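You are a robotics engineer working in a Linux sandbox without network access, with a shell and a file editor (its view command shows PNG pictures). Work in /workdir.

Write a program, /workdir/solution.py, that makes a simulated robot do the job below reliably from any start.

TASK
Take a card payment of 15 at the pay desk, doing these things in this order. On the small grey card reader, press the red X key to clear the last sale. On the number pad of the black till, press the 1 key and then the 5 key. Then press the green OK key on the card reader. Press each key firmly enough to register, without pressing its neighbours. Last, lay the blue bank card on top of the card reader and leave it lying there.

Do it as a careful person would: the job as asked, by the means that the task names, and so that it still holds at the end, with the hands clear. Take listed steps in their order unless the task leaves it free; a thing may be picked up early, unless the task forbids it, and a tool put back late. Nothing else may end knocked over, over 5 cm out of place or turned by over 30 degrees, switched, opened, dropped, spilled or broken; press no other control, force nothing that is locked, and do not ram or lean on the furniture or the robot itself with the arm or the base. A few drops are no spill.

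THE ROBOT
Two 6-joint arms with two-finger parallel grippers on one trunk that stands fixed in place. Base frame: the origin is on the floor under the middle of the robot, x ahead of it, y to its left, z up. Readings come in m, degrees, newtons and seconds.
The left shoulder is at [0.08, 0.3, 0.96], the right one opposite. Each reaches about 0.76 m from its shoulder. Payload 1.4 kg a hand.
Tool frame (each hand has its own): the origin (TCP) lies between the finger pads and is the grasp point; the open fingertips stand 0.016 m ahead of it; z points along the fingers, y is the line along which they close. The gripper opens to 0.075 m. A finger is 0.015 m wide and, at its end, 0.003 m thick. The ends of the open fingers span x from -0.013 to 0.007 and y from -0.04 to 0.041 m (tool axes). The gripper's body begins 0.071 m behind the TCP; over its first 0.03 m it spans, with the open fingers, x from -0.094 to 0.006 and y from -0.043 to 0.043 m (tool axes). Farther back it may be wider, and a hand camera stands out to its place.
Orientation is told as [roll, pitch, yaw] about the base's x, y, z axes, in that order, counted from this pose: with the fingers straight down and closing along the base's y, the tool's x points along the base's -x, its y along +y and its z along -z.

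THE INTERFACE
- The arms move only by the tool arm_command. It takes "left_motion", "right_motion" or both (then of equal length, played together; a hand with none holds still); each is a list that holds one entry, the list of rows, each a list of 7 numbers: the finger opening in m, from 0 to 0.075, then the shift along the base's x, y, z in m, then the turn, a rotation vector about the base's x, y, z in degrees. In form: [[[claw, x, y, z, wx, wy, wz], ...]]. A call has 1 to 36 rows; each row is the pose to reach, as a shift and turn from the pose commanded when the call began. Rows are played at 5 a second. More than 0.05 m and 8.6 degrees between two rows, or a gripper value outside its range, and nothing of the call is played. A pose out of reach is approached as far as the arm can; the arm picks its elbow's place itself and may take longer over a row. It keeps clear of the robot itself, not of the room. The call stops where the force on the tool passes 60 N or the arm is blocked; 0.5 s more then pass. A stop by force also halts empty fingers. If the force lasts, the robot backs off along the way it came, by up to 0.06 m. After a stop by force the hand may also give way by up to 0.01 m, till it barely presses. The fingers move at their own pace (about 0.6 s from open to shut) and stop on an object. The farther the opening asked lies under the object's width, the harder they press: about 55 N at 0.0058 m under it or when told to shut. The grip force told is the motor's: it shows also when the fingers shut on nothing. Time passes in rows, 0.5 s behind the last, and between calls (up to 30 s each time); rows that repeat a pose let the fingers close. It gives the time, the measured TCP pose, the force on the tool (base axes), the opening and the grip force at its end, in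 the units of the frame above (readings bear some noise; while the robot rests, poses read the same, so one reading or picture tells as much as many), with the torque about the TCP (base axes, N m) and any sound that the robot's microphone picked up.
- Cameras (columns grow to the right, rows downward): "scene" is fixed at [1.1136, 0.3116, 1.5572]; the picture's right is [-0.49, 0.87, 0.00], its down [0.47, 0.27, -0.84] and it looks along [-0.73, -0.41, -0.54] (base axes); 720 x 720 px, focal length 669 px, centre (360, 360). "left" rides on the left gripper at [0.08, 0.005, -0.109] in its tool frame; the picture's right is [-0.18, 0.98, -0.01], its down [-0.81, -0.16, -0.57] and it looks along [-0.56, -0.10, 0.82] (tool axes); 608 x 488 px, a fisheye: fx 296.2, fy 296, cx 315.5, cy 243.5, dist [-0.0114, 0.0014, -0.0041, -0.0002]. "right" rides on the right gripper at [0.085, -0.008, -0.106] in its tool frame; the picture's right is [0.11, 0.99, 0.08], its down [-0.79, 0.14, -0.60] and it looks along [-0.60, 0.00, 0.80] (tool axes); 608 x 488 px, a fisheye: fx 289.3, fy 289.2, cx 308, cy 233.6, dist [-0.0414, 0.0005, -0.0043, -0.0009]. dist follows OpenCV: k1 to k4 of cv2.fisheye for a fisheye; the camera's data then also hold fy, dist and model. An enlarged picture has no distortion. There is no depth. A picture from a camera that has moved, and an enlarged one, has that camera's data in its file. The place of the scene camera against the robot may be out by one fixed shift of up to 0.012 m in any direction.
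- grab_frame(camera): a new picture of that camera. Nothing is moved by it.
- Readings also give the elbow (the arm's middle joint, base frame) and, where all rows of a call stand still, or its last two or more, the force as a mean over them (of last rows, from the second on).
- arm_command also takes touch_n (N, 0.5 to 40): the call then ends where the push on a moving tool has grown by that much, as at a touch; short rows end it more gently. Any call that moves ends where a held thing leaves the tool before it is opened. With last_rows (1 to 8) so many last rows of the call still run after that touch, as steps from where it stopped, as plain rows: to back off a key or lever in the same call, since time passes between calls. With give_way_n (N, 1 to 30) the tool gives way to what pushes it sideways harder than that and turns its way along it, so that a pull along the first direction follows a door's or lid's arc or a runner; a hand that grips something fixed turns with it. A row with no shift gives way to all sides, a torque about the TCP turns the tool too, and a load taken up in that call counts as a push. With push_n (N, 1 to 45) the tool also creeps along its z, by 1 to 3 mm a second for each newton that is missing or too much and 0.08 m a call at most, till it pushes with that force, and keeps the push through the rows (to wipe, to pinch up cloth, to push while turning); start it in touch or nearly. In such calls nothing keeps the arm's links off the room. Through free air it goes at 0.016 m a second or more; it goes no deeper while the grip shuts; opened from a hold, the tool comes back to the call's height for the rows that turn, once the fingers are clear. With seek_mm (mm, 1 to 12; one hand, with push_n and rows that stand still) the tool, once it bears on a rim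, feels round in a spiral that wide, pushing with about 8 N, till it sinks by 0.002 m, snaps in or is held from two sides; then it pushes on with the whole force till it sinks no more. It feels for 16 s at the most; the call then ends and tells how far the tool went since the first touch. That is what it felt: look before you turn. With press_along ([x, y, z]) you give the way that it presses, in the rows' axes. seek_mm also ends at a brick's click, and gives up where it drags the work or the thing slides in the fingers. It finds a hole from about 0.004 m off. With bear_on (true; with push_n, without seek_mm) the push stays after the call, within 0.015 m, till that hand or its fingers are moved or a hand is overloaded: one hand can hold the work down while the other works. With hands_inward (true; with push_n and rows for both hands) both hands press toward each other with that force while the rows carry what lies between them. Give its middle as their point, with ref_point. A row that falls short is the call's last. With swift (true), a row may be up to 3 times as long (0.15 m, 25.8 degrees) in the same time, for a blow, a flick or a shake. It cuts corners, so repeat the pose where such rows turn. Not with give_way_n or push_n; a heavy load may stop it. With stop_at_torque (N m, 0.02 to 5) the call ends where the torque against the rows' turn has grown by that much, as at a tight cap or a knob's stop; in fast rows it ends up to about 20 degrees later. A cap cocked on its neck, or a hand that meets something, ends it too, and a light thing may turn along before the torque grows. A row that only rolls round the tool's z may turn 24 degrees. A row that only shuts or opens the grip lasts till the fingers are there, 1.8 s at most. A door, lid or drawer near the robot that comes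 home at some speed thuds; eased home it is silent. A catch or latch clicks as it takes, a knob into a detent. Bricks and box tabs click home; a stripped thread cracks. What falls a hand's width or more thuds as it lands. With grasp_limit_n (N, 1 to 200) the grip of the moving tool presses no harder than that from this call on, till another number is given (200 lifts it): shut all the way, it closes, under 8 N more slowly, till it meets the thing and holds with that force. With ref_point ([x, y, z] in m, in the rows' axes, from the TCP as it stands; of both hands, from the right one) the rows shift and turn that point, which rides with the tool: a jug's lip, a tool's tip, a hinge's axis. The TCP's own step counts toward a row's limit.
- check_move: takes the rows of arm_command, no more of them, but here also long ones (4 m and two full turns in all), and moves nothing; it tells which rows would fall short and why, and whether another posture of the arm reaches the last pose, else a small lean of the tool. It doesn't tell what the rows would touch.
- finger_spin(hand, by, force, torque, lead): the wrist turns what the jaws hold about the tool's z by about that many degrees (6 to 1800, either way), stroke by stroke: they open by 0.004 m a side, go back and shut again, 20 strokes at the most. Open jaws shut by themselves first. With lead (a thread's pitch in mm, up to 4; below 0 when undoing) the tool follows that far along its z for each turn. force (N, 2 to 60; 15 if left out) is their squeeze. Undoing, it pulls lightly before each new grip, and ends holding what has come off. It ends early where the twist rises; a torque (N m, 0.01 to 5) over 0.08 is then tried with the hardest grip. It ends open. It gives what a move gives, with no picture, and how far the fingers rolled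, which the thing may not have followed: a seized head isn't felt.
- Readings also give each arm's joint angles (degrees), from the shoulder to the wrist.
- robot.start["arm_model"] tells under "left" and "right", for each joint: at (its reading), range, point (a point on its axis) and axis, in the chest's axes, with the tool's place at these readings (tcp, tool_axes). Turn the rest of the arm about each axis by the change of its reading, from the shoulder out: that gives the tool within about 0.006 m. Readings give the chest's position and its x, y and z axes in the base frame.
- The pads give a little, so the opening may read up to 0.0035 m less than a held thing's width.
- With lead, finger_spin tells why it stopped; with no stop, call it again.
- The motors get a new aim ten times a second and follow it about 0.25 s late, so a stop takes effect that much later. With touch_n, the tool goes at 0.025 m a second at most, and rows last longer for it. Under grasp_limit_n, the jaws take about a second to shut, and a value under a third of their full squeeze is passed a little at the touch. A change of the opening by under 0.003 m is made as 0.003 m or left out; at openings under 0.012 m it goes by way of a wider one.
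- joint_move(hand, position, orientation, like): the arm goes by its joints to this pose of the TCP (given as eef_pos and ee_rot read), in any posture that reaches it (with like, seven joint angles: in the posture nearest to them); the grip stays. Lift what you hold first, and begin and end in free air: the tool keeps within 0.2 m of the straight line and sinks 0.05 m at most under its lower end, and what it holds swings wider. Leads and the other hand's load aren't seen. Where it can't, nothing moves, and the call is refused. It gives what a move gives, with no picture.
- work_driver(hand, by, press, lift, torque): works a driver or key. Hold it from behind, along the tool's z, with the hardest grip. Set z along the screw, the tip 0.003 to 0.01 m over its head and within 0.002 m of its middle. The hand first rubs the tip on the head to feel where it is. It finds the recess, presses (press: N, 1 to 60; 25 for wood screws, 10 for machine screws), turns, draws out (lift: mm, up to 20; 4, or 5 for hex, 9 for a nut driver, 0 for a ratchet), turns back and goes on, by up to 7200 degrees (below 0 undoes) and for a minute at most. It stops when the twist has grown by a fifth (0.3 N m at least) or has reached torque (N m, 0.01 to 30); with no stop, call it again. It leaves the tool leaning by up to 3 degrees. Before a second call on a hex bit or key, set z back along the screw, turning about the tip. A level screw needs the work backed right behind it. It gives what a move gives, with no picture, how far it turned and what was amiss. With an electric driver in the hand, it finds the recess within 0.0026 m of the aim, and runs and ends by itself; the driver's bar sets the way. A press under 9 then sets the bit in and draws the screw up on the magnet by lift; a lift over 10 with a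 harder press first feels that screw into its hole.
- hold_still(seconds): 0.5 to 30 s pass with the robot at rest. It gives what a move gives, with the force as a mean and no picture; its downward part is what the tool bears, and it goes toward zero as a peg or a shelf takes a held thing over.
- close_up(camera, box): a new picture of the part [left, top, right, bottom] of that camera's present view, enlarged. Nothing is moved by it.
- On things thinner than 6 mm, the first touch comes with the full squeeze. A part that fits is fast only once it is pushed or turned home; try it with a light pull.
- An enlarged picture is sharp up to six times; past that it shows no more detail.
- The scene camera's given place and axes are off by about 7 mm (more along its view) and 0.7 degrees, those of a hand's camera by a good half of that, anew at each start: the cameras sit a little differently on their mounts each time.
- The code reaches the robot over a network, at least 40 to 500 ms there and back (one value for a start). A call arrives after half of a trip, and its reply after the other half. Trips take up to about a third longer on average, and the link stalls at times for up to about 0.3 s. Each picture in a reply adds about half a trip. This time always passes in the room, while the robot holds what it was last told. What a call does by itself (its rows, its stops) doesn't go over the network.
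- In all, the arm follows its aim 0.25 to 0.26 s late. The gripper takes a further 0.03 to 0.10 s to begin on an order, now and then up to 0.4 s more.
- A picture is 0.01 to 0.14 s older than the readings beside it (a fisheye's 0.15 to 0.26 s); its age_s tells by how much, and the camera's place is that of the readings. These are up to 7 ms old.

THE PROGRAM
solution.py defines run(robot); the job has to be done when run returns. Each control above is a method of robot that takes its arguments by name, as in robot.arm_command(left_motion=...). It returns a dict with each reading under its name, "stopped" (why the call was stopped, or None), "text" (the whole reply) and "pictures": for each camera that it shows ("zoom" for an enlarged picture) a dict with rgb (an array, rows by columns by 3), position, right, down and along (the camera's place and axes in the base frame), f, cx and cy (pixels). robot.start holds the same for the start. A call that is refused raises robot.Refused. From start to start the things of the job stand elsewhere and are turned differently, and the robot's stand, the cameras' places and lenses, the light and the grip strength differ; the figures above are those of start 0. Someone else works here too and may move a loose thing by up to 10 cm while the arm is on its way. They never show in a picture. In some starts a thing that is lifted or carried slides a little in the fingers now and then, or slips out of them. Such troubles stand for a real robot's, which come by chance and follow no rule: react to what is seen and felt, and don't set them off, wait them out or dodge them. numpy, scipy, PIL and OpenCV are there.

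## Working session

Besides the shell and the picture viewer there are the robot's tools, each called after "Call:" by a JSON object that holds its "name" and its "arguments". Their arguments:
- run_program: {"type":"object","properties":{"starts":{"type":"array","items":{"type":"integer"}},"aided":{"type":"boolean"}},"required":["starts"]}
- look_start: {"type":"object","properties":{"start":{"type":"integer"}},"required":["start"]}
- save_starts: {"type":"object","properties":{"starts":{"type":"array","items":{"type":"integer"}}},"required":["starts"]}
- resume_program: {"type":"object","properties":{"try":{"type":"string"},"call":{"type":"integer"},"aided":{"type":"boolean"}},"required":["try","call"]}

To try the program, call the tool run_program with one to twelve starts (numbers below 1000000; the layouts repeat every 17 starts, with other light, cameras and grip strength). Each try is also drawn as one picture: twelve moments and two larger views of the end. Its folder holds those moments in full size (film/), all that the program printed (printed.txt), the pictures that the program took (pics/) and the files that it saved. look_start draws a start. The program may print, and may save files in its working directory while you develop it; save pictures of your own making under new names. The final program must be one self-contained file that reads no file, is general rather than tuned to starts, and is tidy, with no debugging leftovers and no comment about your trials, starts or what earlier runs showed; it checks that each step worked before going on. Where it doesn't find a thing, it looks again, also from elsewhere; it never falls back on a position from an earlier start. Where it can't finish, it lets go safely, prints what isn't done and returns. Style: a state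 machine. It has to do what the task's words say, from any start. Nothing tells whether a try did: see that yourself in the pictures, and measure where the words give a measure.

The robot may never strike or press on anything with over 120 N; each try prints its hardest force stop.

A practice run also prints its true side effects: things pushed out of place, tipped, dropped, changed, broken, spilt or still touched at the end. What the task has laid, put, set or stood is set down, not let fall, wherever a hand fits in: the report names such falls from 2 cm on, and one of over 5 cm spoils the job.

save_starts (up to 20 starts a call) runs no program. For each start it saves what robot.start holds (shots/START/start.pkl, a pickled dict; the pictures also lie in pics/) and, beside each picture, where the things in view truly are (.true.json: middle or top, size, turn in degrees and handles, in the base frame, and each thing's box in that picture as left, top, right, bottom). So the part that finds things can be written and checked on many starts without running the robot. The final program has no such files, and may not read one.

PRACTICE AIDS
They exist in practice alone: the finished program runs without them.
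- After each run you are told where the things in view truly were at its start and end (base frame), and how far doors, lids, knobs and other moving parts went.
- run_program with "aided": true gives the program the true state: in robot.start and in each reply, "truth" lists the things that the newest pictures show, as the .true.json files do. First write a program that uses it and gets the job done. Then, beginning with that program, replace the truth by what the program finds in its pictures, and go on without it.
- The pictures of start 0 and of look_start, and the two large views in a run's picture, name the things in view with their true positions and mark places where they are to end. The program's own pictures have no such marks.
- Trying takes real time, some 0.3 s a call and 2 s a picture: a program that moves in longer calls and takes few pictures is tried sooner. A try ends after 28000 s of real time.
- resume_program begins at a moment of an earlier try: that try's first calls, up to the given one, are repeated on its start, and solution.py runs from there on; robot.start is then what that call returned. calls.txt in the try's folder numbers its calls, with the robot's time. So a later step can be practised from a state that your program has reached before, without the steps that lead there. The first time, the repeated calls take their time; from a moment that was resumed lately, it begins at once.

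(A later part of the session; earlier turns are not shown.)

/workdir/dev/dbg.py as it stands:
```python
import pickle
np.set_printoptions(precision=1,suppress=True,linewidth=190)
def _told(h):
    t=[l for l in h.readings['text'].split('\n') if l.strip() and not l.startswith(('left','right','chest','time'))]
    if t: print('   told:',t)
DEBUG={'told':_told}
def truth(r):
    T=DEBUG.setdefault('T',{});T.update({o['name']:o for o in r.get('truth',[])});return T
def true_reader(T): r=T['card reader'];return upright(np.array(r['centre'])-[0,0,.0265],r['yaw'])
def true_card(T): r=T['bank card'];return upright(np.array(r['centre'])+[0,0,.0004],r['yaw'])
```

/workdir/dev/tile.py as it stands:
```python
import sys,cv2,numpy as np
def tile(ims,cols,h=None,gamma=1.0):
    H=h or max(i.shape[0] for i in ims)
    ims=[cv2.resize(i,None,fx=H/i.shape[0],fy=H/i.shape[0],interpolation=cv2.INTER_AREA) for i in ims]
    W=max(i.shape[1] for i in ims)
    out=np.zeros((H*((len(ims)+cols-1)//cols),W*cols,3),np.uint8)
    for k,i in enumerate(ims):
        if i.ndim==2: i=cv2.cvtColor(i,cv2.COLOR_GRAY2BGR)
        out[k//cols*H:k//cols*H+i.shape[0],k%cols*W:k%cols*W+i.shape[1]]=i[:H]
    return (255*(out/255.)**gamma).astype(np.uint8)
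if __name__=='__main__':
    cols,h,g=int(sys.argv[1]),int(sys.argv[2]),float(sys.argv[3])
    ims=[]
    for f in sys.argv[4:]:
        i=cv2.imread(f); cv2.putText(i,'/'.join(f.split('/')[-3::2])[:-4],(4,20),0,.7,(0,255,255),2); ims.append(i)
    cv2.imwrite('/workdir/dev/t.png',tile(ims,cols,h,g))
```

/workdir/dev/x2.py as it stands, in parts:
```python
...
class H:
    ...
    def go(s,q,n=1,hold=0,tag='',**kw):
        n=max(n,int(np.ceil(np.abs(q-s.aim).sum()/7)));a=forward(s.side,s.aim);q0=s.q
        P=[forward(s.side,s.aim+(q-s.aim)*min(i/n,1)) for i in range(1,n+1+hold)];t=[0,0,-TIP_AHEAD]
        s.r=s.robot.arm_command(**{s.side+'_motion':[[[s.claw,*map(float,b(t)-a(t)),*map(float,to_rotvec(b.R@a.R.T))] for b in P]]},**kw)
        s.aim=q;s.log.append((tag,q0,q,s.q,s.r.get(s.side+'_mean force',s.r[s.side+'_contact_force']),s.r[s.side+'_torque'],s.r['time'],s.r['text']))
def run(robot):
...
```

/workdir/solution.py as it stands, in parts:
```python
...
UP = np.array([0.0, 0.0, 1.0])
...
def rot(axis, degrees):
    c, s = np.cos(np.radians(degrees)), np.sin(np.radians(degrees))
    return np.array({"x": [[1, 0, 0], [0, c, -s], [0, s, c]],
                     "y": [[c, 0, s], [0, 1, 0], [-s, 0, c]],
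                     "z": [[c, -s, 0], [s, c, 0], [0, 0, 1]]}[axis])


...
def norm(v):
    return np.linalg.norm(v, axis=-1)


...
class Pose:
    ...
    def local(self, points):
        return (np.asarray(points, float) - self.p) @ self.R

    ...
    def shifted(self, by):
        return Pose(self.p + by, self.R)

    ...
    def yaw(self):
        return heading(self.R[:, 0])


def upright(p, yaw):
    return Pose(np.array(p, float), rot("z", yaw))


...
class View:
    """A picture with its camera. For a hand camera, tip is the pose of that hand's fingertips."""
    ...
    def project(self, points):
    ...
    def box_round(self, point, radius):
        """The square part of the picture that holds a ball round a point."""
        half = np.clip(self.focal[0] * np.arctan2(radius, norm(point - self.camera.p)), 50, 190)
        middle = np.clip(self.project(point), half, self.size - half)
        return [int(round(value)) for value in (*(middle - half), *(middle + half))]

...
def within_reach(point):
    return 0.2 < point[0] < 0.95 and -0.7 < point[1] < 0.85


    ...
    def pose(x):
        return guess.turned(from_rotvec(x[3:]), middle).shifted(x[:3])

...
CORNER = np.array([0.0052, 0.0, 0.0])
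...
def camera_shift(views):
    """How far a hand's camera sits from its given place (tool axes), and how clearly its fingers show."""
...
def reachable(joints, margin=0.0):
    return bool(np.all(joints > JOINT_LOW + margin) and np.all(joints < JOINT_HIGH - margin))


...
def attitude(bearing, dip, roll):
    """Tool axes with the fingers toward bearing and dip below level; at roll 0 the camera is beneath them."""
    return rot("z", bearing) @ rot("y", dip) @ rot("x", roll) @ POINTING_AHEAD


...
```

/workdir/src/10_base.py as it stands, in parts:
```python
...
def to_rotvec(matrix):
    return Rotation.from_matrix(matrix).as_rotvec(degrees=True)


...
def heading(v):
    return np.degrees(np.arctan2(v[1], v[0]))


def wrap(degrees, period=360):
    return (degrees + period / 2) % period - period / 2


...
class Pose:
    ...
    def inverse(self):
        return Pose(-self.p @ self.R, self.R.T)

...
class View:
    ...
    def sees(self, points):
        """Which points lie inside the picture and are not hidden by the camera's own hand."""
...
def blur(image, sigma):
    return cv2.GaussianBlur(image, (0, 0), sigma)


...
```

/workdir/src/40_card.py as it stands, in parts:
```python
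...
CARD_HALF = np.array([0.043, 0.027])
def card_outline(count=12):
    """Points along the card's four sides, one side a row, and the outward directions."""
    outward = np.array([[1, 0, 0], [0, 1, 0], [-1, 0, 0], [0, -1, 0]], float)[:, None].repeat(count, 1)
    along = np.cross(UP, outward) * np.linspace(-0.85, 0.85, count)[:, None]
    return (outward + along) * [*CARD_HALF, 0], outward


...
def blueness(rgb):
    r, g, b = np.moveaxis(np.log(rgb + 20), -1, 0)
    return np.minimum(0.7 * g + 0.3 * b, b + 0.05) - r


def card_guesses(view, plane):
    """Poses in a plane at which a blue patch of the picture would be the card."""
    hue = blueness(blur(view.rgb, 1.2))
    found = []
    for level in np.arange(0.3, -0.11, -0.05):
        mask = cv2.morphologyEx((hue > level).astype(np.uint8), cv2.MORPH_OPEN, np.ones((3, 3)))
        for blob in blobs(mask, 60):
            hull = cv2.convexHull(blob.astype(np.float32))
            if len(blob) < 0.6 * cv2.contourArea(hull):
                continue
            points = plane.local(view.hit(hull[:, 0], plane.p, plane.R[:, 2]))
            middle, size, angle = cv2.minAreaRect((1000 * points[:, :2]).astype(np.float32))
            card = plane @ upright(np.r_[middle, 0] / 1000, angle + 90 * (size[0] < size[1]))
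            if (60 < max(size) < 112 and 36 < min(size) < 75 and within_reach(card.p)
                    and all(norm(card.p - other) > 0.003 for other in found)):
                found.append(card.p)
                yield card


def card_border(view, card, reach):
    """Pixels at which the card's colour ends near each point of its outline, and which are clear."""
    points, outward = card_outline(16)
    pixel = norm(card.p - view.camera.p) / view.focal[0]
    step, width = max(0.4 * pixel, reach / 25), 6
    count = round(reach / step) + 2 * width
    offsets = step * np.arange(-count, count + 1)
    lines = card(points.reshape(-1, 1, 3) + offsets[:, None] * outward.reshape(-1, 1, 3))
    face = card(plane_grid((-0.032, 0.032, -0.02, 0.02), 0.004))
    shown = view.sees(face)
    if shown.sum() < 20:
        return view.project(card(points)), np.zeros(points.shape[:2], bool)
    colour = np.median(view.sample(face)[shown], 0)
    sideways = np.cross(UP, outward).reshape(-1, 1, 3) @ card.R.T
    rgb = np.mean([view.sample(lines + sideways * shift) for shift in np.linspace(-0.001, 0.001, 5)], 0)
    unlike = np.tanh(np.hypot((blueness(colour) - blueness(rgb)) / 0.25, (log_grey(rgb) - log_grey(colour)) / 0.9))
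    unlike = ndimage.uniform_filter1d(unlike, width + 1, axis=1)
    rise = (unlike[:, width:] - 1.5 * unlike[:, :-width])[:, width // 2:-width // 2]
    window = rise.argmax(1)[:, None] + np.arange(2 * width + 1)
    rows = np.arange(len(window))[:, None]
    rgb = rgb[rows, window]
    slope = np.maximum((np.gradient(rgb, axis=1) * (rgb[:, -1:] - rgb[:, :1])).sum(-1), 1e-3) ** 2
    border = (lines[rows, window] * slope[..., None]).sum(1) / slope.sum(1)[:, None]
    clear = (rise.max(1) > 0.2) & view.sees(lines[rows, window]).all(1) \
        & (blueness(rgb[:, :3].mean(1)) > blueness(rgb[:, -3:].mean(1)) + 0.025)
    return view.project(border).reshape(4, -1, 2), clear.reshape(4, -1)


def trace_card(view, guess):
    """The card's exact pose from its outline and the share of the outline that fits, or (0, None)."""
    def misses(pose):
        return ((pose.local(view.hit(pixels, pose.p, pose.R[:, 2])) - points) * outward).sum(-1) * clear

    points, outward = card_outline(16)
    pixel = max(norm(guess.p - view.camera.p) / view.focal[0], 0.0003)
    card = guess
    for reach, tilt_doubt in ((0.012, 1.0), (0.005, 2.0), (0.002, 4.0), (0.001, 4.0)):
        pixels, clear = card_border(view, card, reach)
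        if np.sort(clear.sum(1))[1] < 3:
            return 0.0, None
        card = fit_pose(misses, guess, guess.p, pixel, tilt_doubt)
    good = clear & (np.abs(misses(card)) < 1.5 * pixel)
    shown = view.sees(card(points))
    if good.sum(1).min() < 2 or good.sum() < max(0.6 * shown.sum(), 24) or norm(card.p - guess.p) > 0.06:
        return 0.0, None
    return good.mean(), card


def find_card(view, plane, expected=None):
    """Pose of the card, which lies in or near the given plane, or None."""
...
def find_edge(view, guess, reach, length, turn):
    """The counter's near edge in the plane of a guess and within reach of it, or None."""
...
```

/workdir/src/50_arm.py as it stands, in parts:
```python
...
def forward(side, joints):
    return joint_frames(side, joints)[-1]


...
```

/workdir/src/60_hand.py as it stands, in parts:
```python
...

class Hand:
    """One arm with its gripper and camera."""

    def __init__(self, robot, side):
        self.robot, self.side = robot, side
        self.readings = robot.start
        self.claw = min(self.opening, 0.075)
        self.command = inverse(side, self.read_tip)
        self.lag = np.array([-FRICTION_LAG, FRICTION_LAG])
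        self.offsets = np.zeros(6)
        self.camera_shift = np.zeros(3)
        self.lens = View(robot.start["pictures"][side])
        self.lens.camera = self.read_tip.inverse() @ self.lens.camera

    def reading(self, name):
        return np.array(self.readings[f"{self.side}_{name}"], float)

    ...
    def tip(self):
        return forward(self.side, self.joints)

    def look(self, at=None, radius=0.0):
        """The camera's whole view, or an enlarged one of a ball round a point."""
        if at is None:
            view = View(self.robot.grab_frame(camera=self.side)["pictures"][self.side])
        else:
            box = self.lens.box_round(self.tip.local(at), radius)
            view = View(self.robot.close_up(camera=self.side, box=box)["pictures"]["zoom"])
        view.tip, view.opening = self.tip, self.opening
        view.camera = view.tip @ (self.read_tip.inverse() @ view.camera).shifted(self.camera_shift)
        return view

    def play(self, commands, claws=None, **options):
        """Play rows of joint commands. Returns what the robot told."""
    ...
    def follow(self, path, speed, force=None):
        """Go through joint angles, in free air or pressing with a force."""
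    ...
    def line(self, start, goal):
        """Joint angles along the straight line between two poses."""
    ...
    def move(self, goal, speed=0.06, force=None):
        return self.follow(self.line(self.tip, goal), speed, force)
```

View /workdir/dev/t.png

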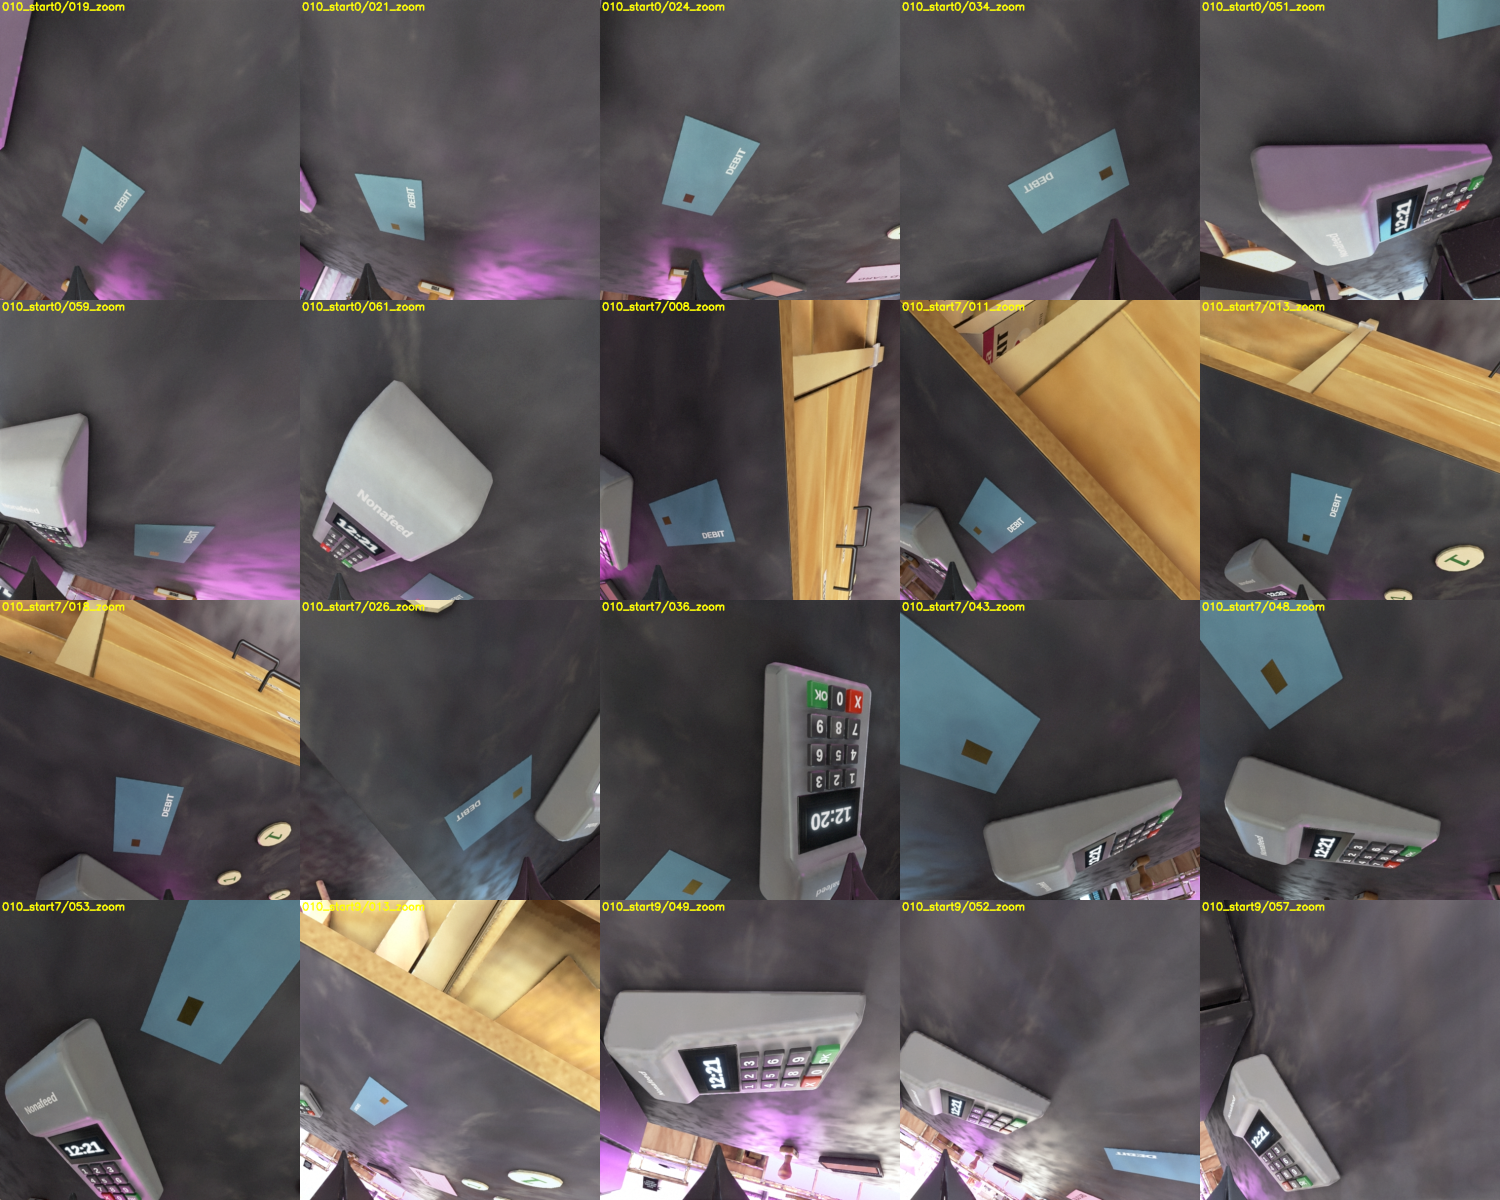

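```bash
cd /workdir && cat > dev/t6.py <<'E'
exec(open('dev/lib.py').read())
Q0=np.array([0,10,100,35,0,0.])
def off(x,q): return x[:6]+x[6:12]*(q-Q0)/40
for n in(0,3,7,9):
    D=[d for d in pickle.load(open(f'runs/010_start{n}/D.pkl','rb')) if d[4][2,2]>.97]
    loc=[forward('left',d[1]).inverse()@Pose(d[3],d[4]) for d in D]
    W=lambda x,k:[forward('left',d[1]+off(x,d[1]))@l for d,l in zip(D[:k],loc)]
    errs=lambda x:np.array([np.r_[(w.p-d[5])*1e3,to_rotvec(w.R@d[6].T)] for w,d in zip(W(x,99),D)])
    x=least_squares(lambda x:np.r_[(errs(x)/[1,1,1,.5,.5,.5]).ravel(),x/3],np.zeros(12),loss='soft_l1').x
    print(n,'lin',x,'rms',np.sqrt((errs(x)**2).mean(0)))
    for mode,lin in(('none',0),('tilt',.01),('xy',.01),('xy',.7)):
        x=np.zeros(13);P=[];A=[]
        for k in range(1,len(D)):
            def res(x):
                w=W(x,k);r=[x/np.r_[.5,2,2,2.5,2.5,2.5,[lin]*6,8]]
                r.append((forward('left',Q0+x[:6]).p-forward('left',Q0).p)/.01)
                for a in w: r.append(np.r_[np.degrees(a.R[:2,2])/.7,((a.p[2]-.9)*1e3-x[12])/2.5])
                if mode=='xy':
                    for nm in('card','reader'):
                        g=np.array([np.r_[a.p[:2]*1e3/2,wrap(a.yaw-heading(d[6][:,0]))/.6] for a,d in zip(w,D) if d[0]==nm])
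                        if len(g): r.append((g-g.mean(0)).ravel())
                return np.concatenate(r)
            if mode!='none': x=least_squares(res,x,max_nfev=3).x
            w=W(x,99)
            for j in range(k,len(D)):
                P.append((w[j].p-D[j][5])-(w[k-1].p-D[k-1][5]))
        P=np.array(P)*1e3;print('  ',mode,lin,'rel err rms',np.sqrt((P**2).mean(0)),'max',np.abs(P).max(0),x[:6],x[12].round(1))
E
python3 dev/t6.py
```

```text
0 lin [-0.1  3.9 -4.3  5.4  0.5  0.9 -1.   0.1  1.3  0.6 -0.  -0.1] rms [0.9 3.7 0.5 3.4 0.4 1. ]
   none 0 rel err rms [5.4 7.3 4.7] max [12.9 19.8 12.2] [0. 0. 0. 0. 0. 0.] 0.0
   tilt 0.01 rel err rms [5.7 6.1 2.5] max [18.8 19.5  6.9] [-0.1  0.1  0.3  3.1  2.4 -4.8] 1.4
   xy 0.01 rel err rms [4.  5.6 2.5] max [10.9 16.4  6.5] [-0.   0.6 -2.9  5.9  1.5 -2.4] 12.3
   xy 0.7 rel err rms [2.7 4.5 5. ] max [ 8.6 14.1 16. ] [-0.  -1.1  1.1  3.   1.5 -2.2] 7.0
3 lin [-0.3  0.1 -0.1  0.5 -0.6  4.9 -0.4 -0.1 -0.1 -0.2 -0.1  0. ] rms [0.5 0.9 0.5 0.6 0.3 0.4]
   none 0 rel err rms [4.1 4.3 2.6] max [10.  12.1  7.1] [0. 0. 0. 0. 0. 0.] 0.0
   tilt 0.01 rel err rms [2.1 2.4 1.1] max [8.4 9.5 4.2] [-0.  -0.2 -0.4  1.1 -0.7  5.3] -5.6
   xy 0.01 rel err rms [2.  2.3 1.1] max [8.4 9.5 4.2] [-0.  -0.2  0.2  0.5 -0.7  5.4] -8.0
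   xy 0.7 rel err rms [1.9 2.4 1.2] max [8.4 9.5 4. ] [-0.   0.1 -0.3  0.7 -0.7  5.4] -7.5
7 lin [ 0.3  4.1 -3.8  4.6 -0.5  1.3 -1.4 -1.8 -0.2  0.   0.4 -0. ] rms [1.  0.8 1.5 0.5 0.9 0.3]
   none 0 rel err rms [6.9 4.9 7.9] max [15.3  9.7 16.9] [0. 0. 0. 0. 0. 0.] 0.0
   tilt 0.01 rel err rms [3.2 2.  2.6] max [8.6 4.5 5.3] [ 0.   0.1  0.5  4.3 -0.6  0.8] 1.2
   xy 0.01 rel err rms [3.1 1.9 2.4] max [8.6 4.5 5.3] [ 0.   0.  -0.2  5.1 -0.6  1. ] 4.2
   xy 0.7 rel err rms [2.6 2.  2.8] max [5.6 3.8 7.5] [ 0.   0.3 -0.2  4.8 -0.6  1.2] 2.9
9 lin [-0.  -0.6  0.7 -0.5 -0.3  2.   0.   0.6  0.1 -0.1 -0.  -0.1] rms [0.8 0.9 0.6 0.3 0.2 0.2]
   none 0 rel err rms [1.6 1.8 1.5] max [3.5 4.4 3.7] [0. 0. 0. 0. 0. 0.] 0.0
   tilt 0.01 rel err rms [1.2 1.2 2. ] max [4.  3.7 4. ] [-0.   0.4 -0.5 -0.2 -0.4  2.1] -1.3
   xy 0.01 rel err rms [1.3 1.3 2. ] max [4.  3.7 4.2] [-0.   0.3 -0.2 -0.5 -0.3  2. ] -2.3
   xy 0.7 rel err rms [1.3 1.4 2.1] max [4.2 3.7 4.4] [-0.  -0.3 -0.  -0.1 -0.3  2. ] 0.0
```

```bash
cd /workdir && python3 - <<'E'
s=open('src/40_card.py').read()
a=s.index("            card = plane @ upright(np.r_[middle");b=s.index("def card_border")
s=s[:a]+'''            if not (55 < max(size) < 125 and 33 < min(size) < 85):
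                continue
            card = plane @ upright(np.r_[middle, 0] / 1000, angle + 90 * (size[0] < size[1]))
            scale = 2000 * CARD_HALF.sum() / sum(size)
            for guess in (card.shifted((scale - 1) * (card.p - view.camera.p)), card):
                if (within_reach(guess.p) and abs(plane.local(guess.p)[2]) < 0.07
                        and all(norm(guess.p - other) > 0.006 for other in found)):
                    found.append(guess.p)
                    yield guess


'''+s[b:]
s=s.replace("((0.012, 1.0), (0.005, 2.0), (0.002, 4.0), (0.001, 4.0))","((0.014, 2.0), (0.008, 3.0), (0.003, 4.0), (0.001, 4.0))")
s=s.replace('''        if np.sort(clear.sum(1))[1] < 3:''','''        if np.sort(clear.sum(1))[2] < 4:''')
open('src/40_card.py','w').write(s)
s=open('src/60_hand.py').read()
s=s.replace('''        self.offsets = np.zeros(6)
''','''        self.offsets = np.zeros(6)
        self.sightings = []
''')
s=s.replace('''        return view

    def play''','''        DEBUG['view'](view)
        return view

    def learn(self, thing):
        """Learn the joints' reading errors from a thing seen upright on the counter. Returns its better pose."""
        def residuals(x):
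            seen = [forward(self.side, joints + x[:6]) @ local for joints, local in self.sightings]
            misses = np.array([[*np.degrees(pose.R[:2, 2]) / 0.7, (pose.p[2] - x[6]) / 0.0025] for pose in seen])
            misses /= (1 + (norm(misses)[:, None] / 3) ** 2) ** 0.3
            return np.r_[misses.ravel(), x[:6] / OFFSET_DOUBT, (x[6] - COUNTER_HEIGHT) / 0.01]

        self.sightings.append((self.joints - self.offsets, self.tip.inverse() @ thing))
        self.offsets = least_squares(residuals, np.r_[self.offsets, COUNTER_HEIGHT],
                                     x_scale=[1] * 6 + [0.005], max_nfev=6).x[:6]
        return self.tip @ self.sightings[-1][1]

    def play''')
s=s.replace('''

class Hand:''','''OFFSET_DOUBT = np.array([0.4, 1.5, 1.5, 2.5, 2.5, 2.5])          # degrees
COUNTER_HEIGHT = 0.9                                            # a counter's usual height, refined by sight


class Hand:''')
open('src/60_hand.py','w').write(s)
E
cat >> dev/dbg.py <<'E'
def _view(v):
    n=DEBUG['n']=DEBUG.get('n',-1)+1
    d=dict(v.__dict__);d['rgb']=v.rgb.astype(np.uint8);d['camera']=(v.camera.p,v.camera.R);d['tip']=v.tip and (v.tip.p,v.tip.R)
    pickle.dump(d,open('v%03d.pkl'%n,'wb'))
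DEBUG['view']=_view
E
cat >> dev/lib.py <<'E'
def load_view(run,n):
    d=pickle.load(open(f'/workdir/runs/{run}/v{n:03d}.pkl','rb'));v=View.__new__(View);v.__dict__=d
    v.rgb=v.rgb.astype(np.float32);v.camera=Pose(*v.camera);v.tip=v.tip and Pose(*v.tip);return v
def bgr(v,txt=''):
    im=v.rgb[...,::-1].astype(np.uint8).copy();cv2.putText(im,str(txt),(4,30),0,1,(0,255,255),2);return im
def dots(im,v,P,c=(0,255,0),r=2):
    for p in v.project(P).reshape(-1,2): cv2.circle(im,tuple(np.round(p).astype(int)),r,c,-1)
    return im
E
cat > dev/views.py <<'E'
exec(open('/workdir/dev/lib.py').read())
ims=[]
for a in sys.argv[3:]:
    run,ns=a.split(':')
    for n in ns.split(','):
        for k in (range(int(n.split('-')[0]),int(n.split('-')[1])+1) if '-' in n else [int(n)]):
            try: ims.append(bgr(load_view(run,k),run.split('start')[1]+':'+str(k)))
            except FileNotFoundError: pass
cv2.imwrite('/workdir/dev/t.png',tile(ims,int(sys.argv[1]),int(sys.argv[2]),.8))
E
cat > dev/x4.py <<'E'
def run(robot):
    T=truth(robot.start);h=Hand(robot,'left');side='left'
    h.move(Pose(np.r_[h.tip.p[:2],1.0],attitude(0,86,0)),.15)
    h.claw=.06;h.move(Pose(np.array([.21,.3,1.0]),attitude(0,86,0)),.15)
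    h.camera_shift,c=camera_shift([h.look(h.tip.p,.065)])
    h.claw=0;card=true_card(T)
    h.move(Pose(np.array([.33,.25,1.1]),attitude(0,65,0)),.15);print('empty',h.opening,h.reading('grip_force'))
    v=h.look();card=h.learn(find_card(v,upright(card.p,0)));v=h.look();edge=find_edge(v,upright([.35,.2,card.p[2]],0),.12,.25,14)
    def see(card):
        v=h.look(card.p,.09);c=find_card(v,upright(card.p,0),card);t=true_card(truth(h.readings))
        if c is None: print('unseen');return card
        c=h.learn(c);print('card',c.p*1e3,round(c.yaw),'true',t.p*1e3,t.yaw.round(),'corner',c.local(h.tip(CORNER))*1e3,'F',h.reading('contact_force'));return upright(c.p,wrap(c.yaw,180))
    turn=np.clip(wrap(edge.yaw-card.yaw,180),-50,50)
    R=rot('z',-turn/2)@attitude(0,75,0) if card.p[0]<.45 else attitude(0,68,turn/2)
    h.move(Pose(card.p+UP*.04,R),.1);card=see(card)
    at=card.p+[.008,0,0]
    h.move(Pose(at+UP*.008-R@CORNER,R));card=see(card)
    f=-UP*4;g=Pose(at-R@CORNER-UP*.002,R)
    h.move(g,.02,f);card=see(card)
    d=(.014-edge.local(card.p)[0])*edge.R[:,0];print('drag',d*1e3,turn)
    for i in range(3):
        g2=Pose(g.p+d/3,rot('z',turn/3)@g.R);h.follow(h.line(g,g2),.04,f);g=g2;card=see(card.shifted(d/3))
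    h.follow([h.joints],.02,f);h.follow([h.joints],.02,0*f);h.move(h.tip.shifted(UP*.03));card=see(card)
    v=h.look(card.p,.12);e=find_edge(v,upright(np.r_[edge([0,edge.local(card.p)[1],0])[:2],card.p[2]],edge.yaw),.025,.1,4);print('inside',e.local(card.p)*1e3,e.yaw)
    h.move(h.tip.shifted(UP*.04))
    def grasp(card,dip):
        R=attitude(card.yaw,dip,-90 if card.p[1]>.3 else 90);up=R[:,1]*np.sign(R[2,1])
        return Pose(card([-.043,0,0])+R[:,2]*.013+up*.007,R),up
    for dip in range(30,60,2):
        g,up=grasp(card,dip)
        if reachable(inverse(side,g),2): break
    print(dip,inverse(side,g));h.claw=.036
    h.follow([inverse(side,g.shifted(UP*.08)),inverse(side,g.shifted(UP*.02-g.R[:,2]*.035))],.12);card=see(card)
    g,up=grasp(card,dip);h.move(g.shifted(-g.R[:,2]*.02));card=see(card)
    g,up=grasp(card,dip);h.move(g,.03);card=see(card);print('err',g.local(h.tip.p)*1e3)
    robot.close_up(camera='scene',box=View(robot.start['pictures']['scene']).box_round(card.p,.1))
    h.claw=.014;h.move(g.shifted(up*.008),.02);print(truth(h.readings)['bank card'])
    h.claw=0;h.move(g.shifted(up*.012+UP*.012),.02);print(h.opening,h.reading('grip_force'),truth(h.readings)['bank card'])
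    h.move(g.shifted(up*.04+UP*.04),.04);h.look(h.tip([0,0,.03]),.08);t=truth(h.readings)['bank card'];print(h.opening,h.reading('grip_force'),t['tilt'],h.tip.local(t['centre'])*1e3)
    robot.close_up(camera='scene',box=View(robot.start['pictures']['scene']).box_round(h.tip.p,.1))
E
cat src/[1-6]0*.py dev/dbg.py dev/x4.py > solution.py
```

```text
(no output)
```

Call:
{"name": "run_program", "arguments": {"starts": [12,10], "aided": true}}

```text
start 12: the program ran to its end; ended at 57 s after 36 calls; force stops 0; side effects: bank card is still touched; picture: runs/011_start12/film.png
truly, at the start (base frame, m): card reader cancel key middle [0.664, 0.195, 0.917], slid to -0.0 (shut 0.0, open 0.002); till one key middle [0.672, -0.206, 1.053], slid to -0.0 (shut 0.0, open 0.002); till five key middle [0.694, -0.23, 1.061], slid to -0.0 (shut 0.0, open 0.002); card reader enter key middle [0.631, 0.199, 0.917], slid to -0.0 (shut 0.0, open 0.002); bank card middle [0.479, 0.206, 0.893], turned -139.0 degrees; card reader middle [0.638, 0.124, 0.919], turned 172.0 degrees; salad token middle [0.444, 0.395, 0.895], turned 23.0 degrees; salad token middle [0.506, 0.421, 0.895], turned 170.0 degrees; salad token middle [0.441, 0.533, 0.895], turned 104.0 degrees; salad token middle [0.431, 0.601, 0.895], turned 155.0 degrees; card reader five key middle [0.643, 0.165, 0.923], slid to -0.0 (shut 0.0, open 0.002); grow kit middle [0.56, -0.373, 0.608], turned -127.0 degrees; till cash key middle [0.648, -0.35, 1.046], slid to -0.0 (shut 0.0, open 0.002); grow kit middle [0.564, -0.216, 0.608], turned -78.0 degrees; grow kit middle [0.508, 0.117, 0.608], turned -69.0 degrees; till cash drawer middle [0.697, -0.231, 0.929], slid to 0.0 (shut 0.0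, open 0.3)
truly, at the end (base frame, m): card reader cancel key middle [0.664, 0.195, 0.917], slid to -0.0 (shut 0.0, open 0.002); till one key middle [0.672, -0.206, 1.053], slid to -0.0 (shut 0.0, open 0.002); till five key middle [0.694, -0.23, 1.061], slid to -0.0 (shut 0.0, open 0.002); card reader enter key middle [0.631, 0.199, 0.917], slid to -0.0 (shut 0.0, open 0.002); bank card middle [0.409, 0.211, 0.952], turned -162.0 degrees; card reader middle [0.638, 0.124, 0.919], turned 172.0 degrees; salad token middle [0.444, 0.395, 0.895], turned 23.0 degrees; salad token middle [0.506, 0.421, 0.895], turned 170.0 degrees; card reader five key middle [0.643, 0.165, 0.923], slid to -0.0 (shut 0.0, open 0.002); salad token middle [0.441, 0.533, 0.895], turned 104.0 degrees; grow kit middle [0.56, -0.373, 0.608], turned -127.0 degrees; till cash key middle [0.648, -0.35, 1.046], slid to -0.0 (shut 0.0, open 0.002); grow kit middle [0.564, -0.216, 0.608], turned -78.0 degrees; grow kit middle [0.508, 0.117, 0.608], turned -69.0 degrees; till cash drawer middle [0.697, -0.231, 0.929], slid to 0.0 (shut 0.0, open 0.3); salad token middle [0.431, 0.601, 0.895], turned 155.0 degrees
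truly, parts that move: card reader cancel key slides from 0 (shut) to 2 (open) mm: -0 at the start, -0 to -0 on the way, -0 at the end; till one key slides from 0 (shut) to 2 (open) mm: -0 at the start, -0 to -0 on the way, -0 at the end; till five key slides from 0 (shut) to 2 (open) mm: -0 at the start, -0 to -0 on the way, -0 at the end; card reader enter key slides from 0 (shut) to 2 (open) mm: -0 at the start, -0 to -0 on the way, -0 at the end; card reader five key slides from 0 (shut) to 2 (open) mm: -0 at the start, -0 to -0 on the way, -0 at the end; till cash key slides from 0 (shut) to 2 (open) mm: -0 at the start, -0 to -0 on the way, -0 at the end; till cash drawer slides from 0 (shut) to 300 (open) mm: 0 at the start, 0 to 0 on the way, 0 at the end
empty 0.0 44.3
card [478.3 206.4 895.4] 42 true [479.  206.  893.4] -139.0 corner [ 0.2  8.1 38.7] F [-5.3  0.  -1.4]
unseen
unseen
drag [-102.4   -2.    -0. ] -41.01012253335335
unseen
unseen
unseen
card [390.3 208.1 895.4] 19 true [393.  208.  893.4] -162.0 corner [ 4.2 -0.  30.2] F [ 0.7 -1.1 -2.5]
inside [33.3  0.1  0. ] 0.8999999999999997
30 [-49.1   3.6 144.1  -0.3  53.6  38.4]
card [389.  204.2 897.2] 17 true [393.  208.  893.4] -162.0 corner [-56.7   4.6  32.3] F [0.9 0.6 2. ]
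card [389.5 205.5 897.5] 17 true [393.  208.  893.4] -162.0 corner [-45.8   5.1   8.9] F [-1.  -0.3  0.9]
unseen
err [ 0.5 -1.7 -0.3]
{'name': 'bank card', 'centre': [0.393, 0.208, 0.893], 'size': [0.086, 0.054, 0.001], 'yaw': -162.0, 'tilt': 0, 'foot_top_z': [0.892, 0.893]}
0.0 52.9 {'name': 'bank card', 'centre': [0.401, 0.209, 0.912], 'size': [0.086, 0.054, 0.001], 'yaw': -161.0, 'tilt': 27, 'foot_top_z': [0.892, 0.933]}
0.0 52.8 29 [-1.2 -3.2 35.1]

start 10: the program ran to its end; ended at 66 s after 36 calls; force stops 0; side effects: bank card is still touched; picture: runs/011_start10/film.png
truly, at the start (base frame, m): card reader cancel key middle [0.427, -0.095, 0.926], slid to -0.0 (shut 0.0, open 0.002); till one key middle [0.678, -0.281, 1.063], slid to -0.0 (shut 0.0, open 0.002); till five key middle [0.703, -0.303, 1.07], slid to -0.0 (shut 0.0, open 0.002); card reader enter key middle [0.446, -0.122, 0.926], slid to -0.0 (shut 0.0, open 0.002); bank card middle [0.411, 0.172, 0.902], turned -65.0 degrees; card reader middle [0.497, -0.066, 0.928], turned -55.0 degrees; salad token middle [0.308, 0.536, 0.904], turned 148.0 degrees; salad token middle [0.352, 0.436, 0.904], turned -53.0 degrees; salad token middle [0.396, 0.525, 0.904], turned 175.0 degrees; salad token middle [0.41, 0.417, 0.904], turned 157.0 degrees; salad token middle [0.374, 0.316, 0.904], turned 124.0 degrees; card reader five key middle [0.463, -0.089, 0.932], slid to -0.0 (shut 0.0, open 0.002); index card middle [0.476, 0.451, 0.903], turned -83.0 degrees; grow kit middle [0.502, -0.149, 0.624], turned -88.0 degrees; grow kit middle [0.575, -0.315, 0.624], turned -78.0 degrees; bags drawer middle [0.417, 0.534, 0.706], slid to 0.0617 (shut 0.0, open 0.334)
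truly, at the end (base frame, m): card reader cancel key middle [0.427, -0.095, 0.926], slid to -0.0 (shut 0.0, open 0.002); till one key middle [0.678, -0.281, 1.063], slid to -0.0 (shut 0.0, open 0.002); till five key middle [0.703, -0.303, 1.07], slid to -0.0 (shut 0.0, open 0.002); card reader enter key middle [0.446, -0.122, 0.926], slid to -0.0 (shut 0.0, open 0.002); bank card middle [0.343, 0.146, 0.938], turned -33.0 degrees; card reader middle [0.497, -0.066, 0.928], turned -55.0 degrees; salad token middle [0.374, 0.316, 0.904], turned 124.0 degrees; card reader five key middle [0.463, -0.089, 0.932], slid to -0.0 (shut 0.0, open 0.002); salad token middle [0.41, 0.417, 0.904], turned 157.0 degrees; salad token middle [0.352, 0.436, 0.904], turned -53.0 degrees; index card middle [0.476, 0.451, 0.903], turned -83.0 degrees; grow kit middle [0.502, -0.149, 0.624], turned -88.0 degrees; salad token middle [0.396, 0.525, 0.904], turned 175.0 degrees; salad token middle [0.308, 0.536, 0.904], turned 148.0 degrees; grow kit middle [0.575, -0.315, 0.624], turned -78.0 degrees; till cash drawer middle [0.706, -0.303, 0.938], slid to 0.0 (shut 0.0, open 0.3)
truly, parts that move: card reader cancel key slides from 0 (shut) to 2 (open) mm: -0 at the start, -0 to -0 on the way, -0 at the end; till one key slides from 0 (shut) to 2 (open) mm: -0 at the start, -0 to -0 on the way, -0 at the end; till five key slides from 0 (shut) to 2 (open) mm: -0 at the start, -0 to -0 on the way, -0 at the end; card reader enter key slides from 0 (shut) to 2 (open) mm: -0 at the start, -0 to -0 on the way, -0 at the end; card reader five key slides from 0 (shut) to 2 (open) mm: -0 at the start, -0 to -0 on the way, -0 at the end; bags drawer slides from 0 (shut) to 334 (open) mm: 61.7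 at the start, 61.7 to 61.7 on the way, 61.7 at the end; till cash drawer slides from 0 (shut) to 300 (open) mm: 0 at the start, 0 to 0 on the way, 0 at the end
empty 0.0 40.7
card [414.9 166.9 903.8] 111 true [411.  172.  902.4] -65.0 corner [ 2.7 11.4 39.2] F [-3.7  2.2 -1.4]
card [415.6 170.7 903.2] -68 true [411.  172.  902.4] -65.0 corner [6.  5.8 8.1] F [-1.4 -0.2  1.3]
card [415.5 170.6 902.9] -68 true [411.  172.  902.4] -65.0 corner [ 4.7  4.  -1.3] F [ 1.4 -1.6  8.3]
drag [-94.9  -4.5  -0. ] 50.0
card [392.1 165.2 903.4] -60 true [389.  168.  902.4] -57.0 corner [ 4.4  3.9 -0.9] F [ 4.8 -0.2  5.2]
card [358.8 161.3 903.7] -47 true [356.  165.  902.4] -45.0 corner [ 3.6  3.5 -0.9] F [1.2 0.5 3.7]
card [327.5 157.1 904. ] -34 true [325.  161.  902.4] -33.0 corner [ 3.4  3.3 -0.7] F [ 3.3 -1.3  4.6]
card [328.1 157.1 904.2] -34 true [325.  161.  902.4] -33.0 corner [ 1.5  3.5 29.4] F [ 0.4  0.4 -1.1]
inside [15.8 -1.2  0. ] 5.8999999999999995
42 [-39.4 -40.9 164.9   8.1   4.1  86.3]
card [329.4 157.5 904.6] -34 true [325.  161.  902.4] -33.0 corner [-56.3   5.2  40.6] F [ 0.7 -1.3  3.5]
unseen
unseen
err [ 0.  -2.4  0.9]
{'name': 'bank card', 'centre': [0.332, 0.155, 0.902], 'size': [0.086, 0.054, 0.001], 'yaw': -34.0, 'tilt': 0, 'foot_top_z': [0.902, 0.902]}
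0.0 55.2 {'name': 'bank card', 'centre': [0.347, 0.145, 0.924], 'size': [0.086, 0.054, 0.001], 'yaw': -33.0, 'tilt': 31, 'foot_top_z': [0.902, 0.946]}
0.0 54.7 43 [-1.5 -6.7 36.1]
```

```bash
cd /workdir && python3 dev/views.py 5 280 011_start12:4,6,9,10,11,12,13,14 011_start10:5,8,10,11,12,13,14; cp dev/t.png dev/m.png; python3 dev/tile.py 4 350 0.8 $(ls runs/011_start12/pics/*zoom.png | tail -3 | sed -n '1p;3p') $(ls runs/011_start10/pics/*zoom.png | tail -3| sed -n '1p;3p'); python3 -c "
import cv2,numpy as np
cv2.imwrite('dev/t.png',np.vstack([cv2.imread('dev/m.png'),cv2.imread('dev/t.png')]))"
```

```text
(no output)
```

View /workdir/dev/t.png

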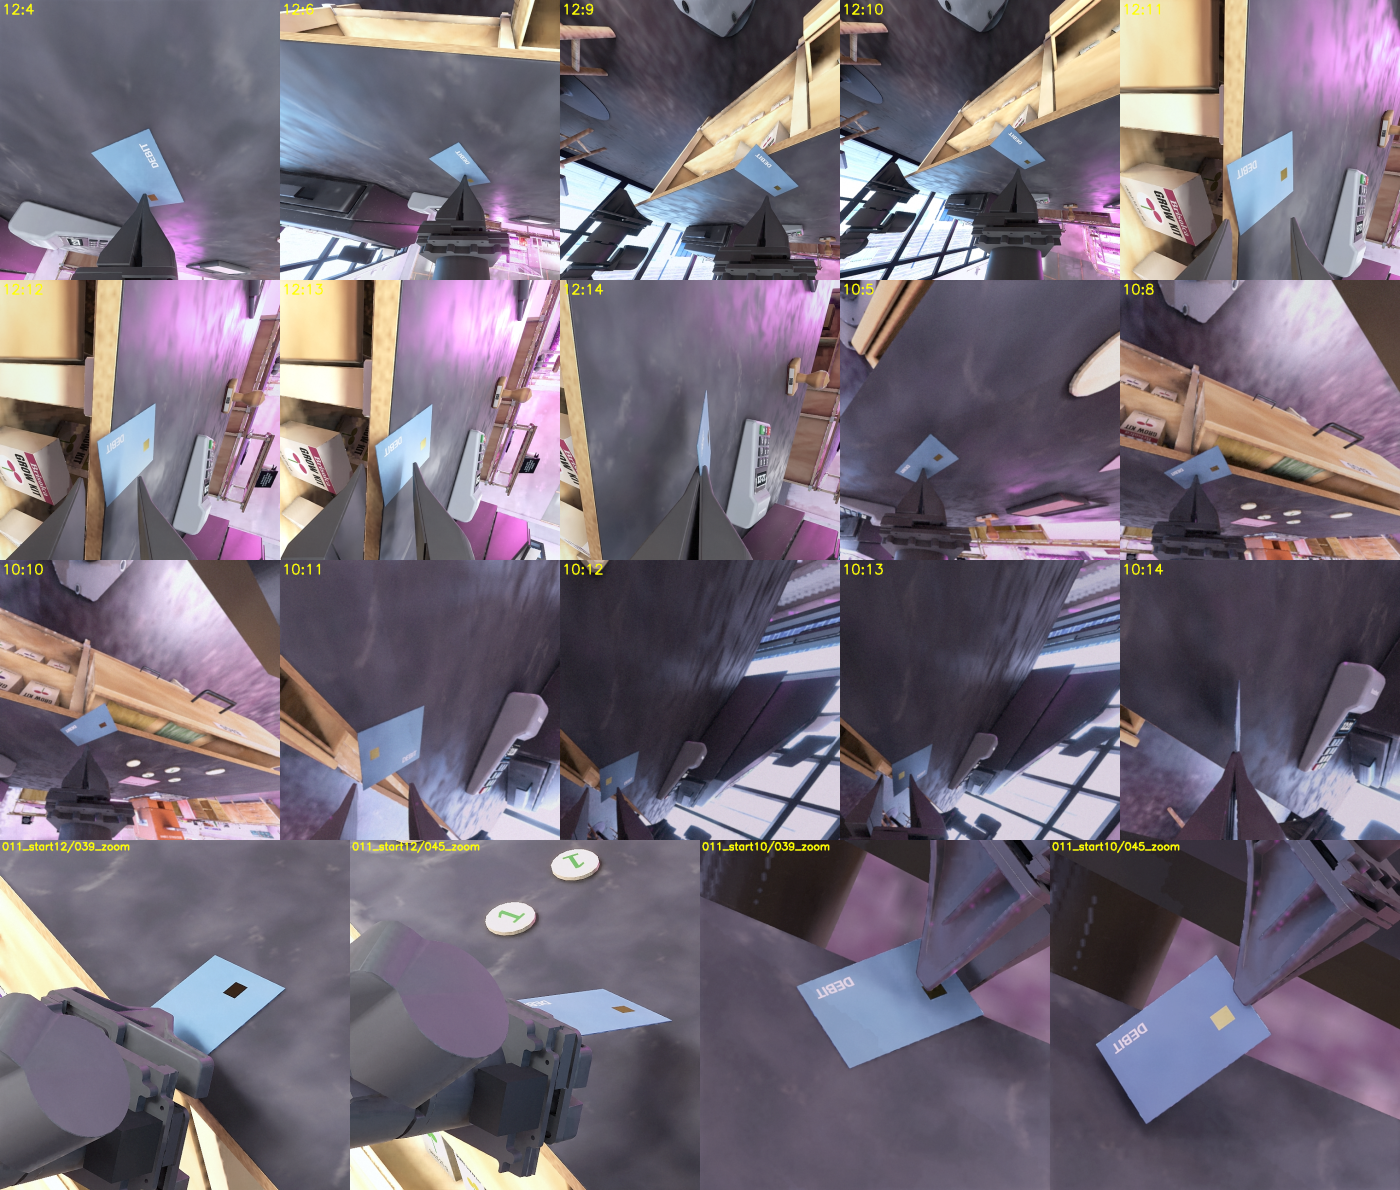

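```bash
cd /workdir && cat > dev/t7.py <<'E'
exec(open('dev/lib.py').read())
ims=[]
for run,n,z in(('011_start12',4,.895),('011_start12',6,.895),('011_start12',13,.897),('011_start10',12,.904)):
    v=load_view(run,n);G=list(card_guesses(v,upright([0,0,z],0)));im=bgr(v,n)
    print(run,n,len(G),[round(trace_card(v,g)[0],2) for g in G])
    if G:
        g=G[0];dots(im,v,g(card_outline(16)[0]),(0,0,255))
        px,cl=card_border(v,g,.014);print(cl.sum(1),v.sees(g(card_outline(16)[0])).sum(1))
        for p,c in zip(px.reshape(-1,2),cl.ravel()): cv2.circle(im,tuple(np.round(p).astype(int)),2,(0,255,0) if c else (255,0,0),-1)
    ims+=[im,np.clip((blueness(blur(v.rgb,1.2))+.2)*400,0,255).astype(np.uint8)]
cv2.imwrite('dev/t.png',tile(ims,4,380,1))
E
python3 dev/t7.py
```

```text
011_start12 4 4 [0.0, 0.0, 0.0, 0.0]
[ 3 16 16 16] [12 16 16 16]
011_start12 6 5 [0.0, 0.0, 0.0, 0.0, 0.0]
[ 0 16 16  9] [12 16 16 14]
011_start12 13 7 [0.0, 0.0, 0.0, 0.0, 0.0, 0.0, 0.0]
[11 16  7  0] [16 16 16  8]
011_start10 12 4 [0.0, 0.0, 0.0, 0.0]
[ 9  7 14 16] [16 11 16 16]
```

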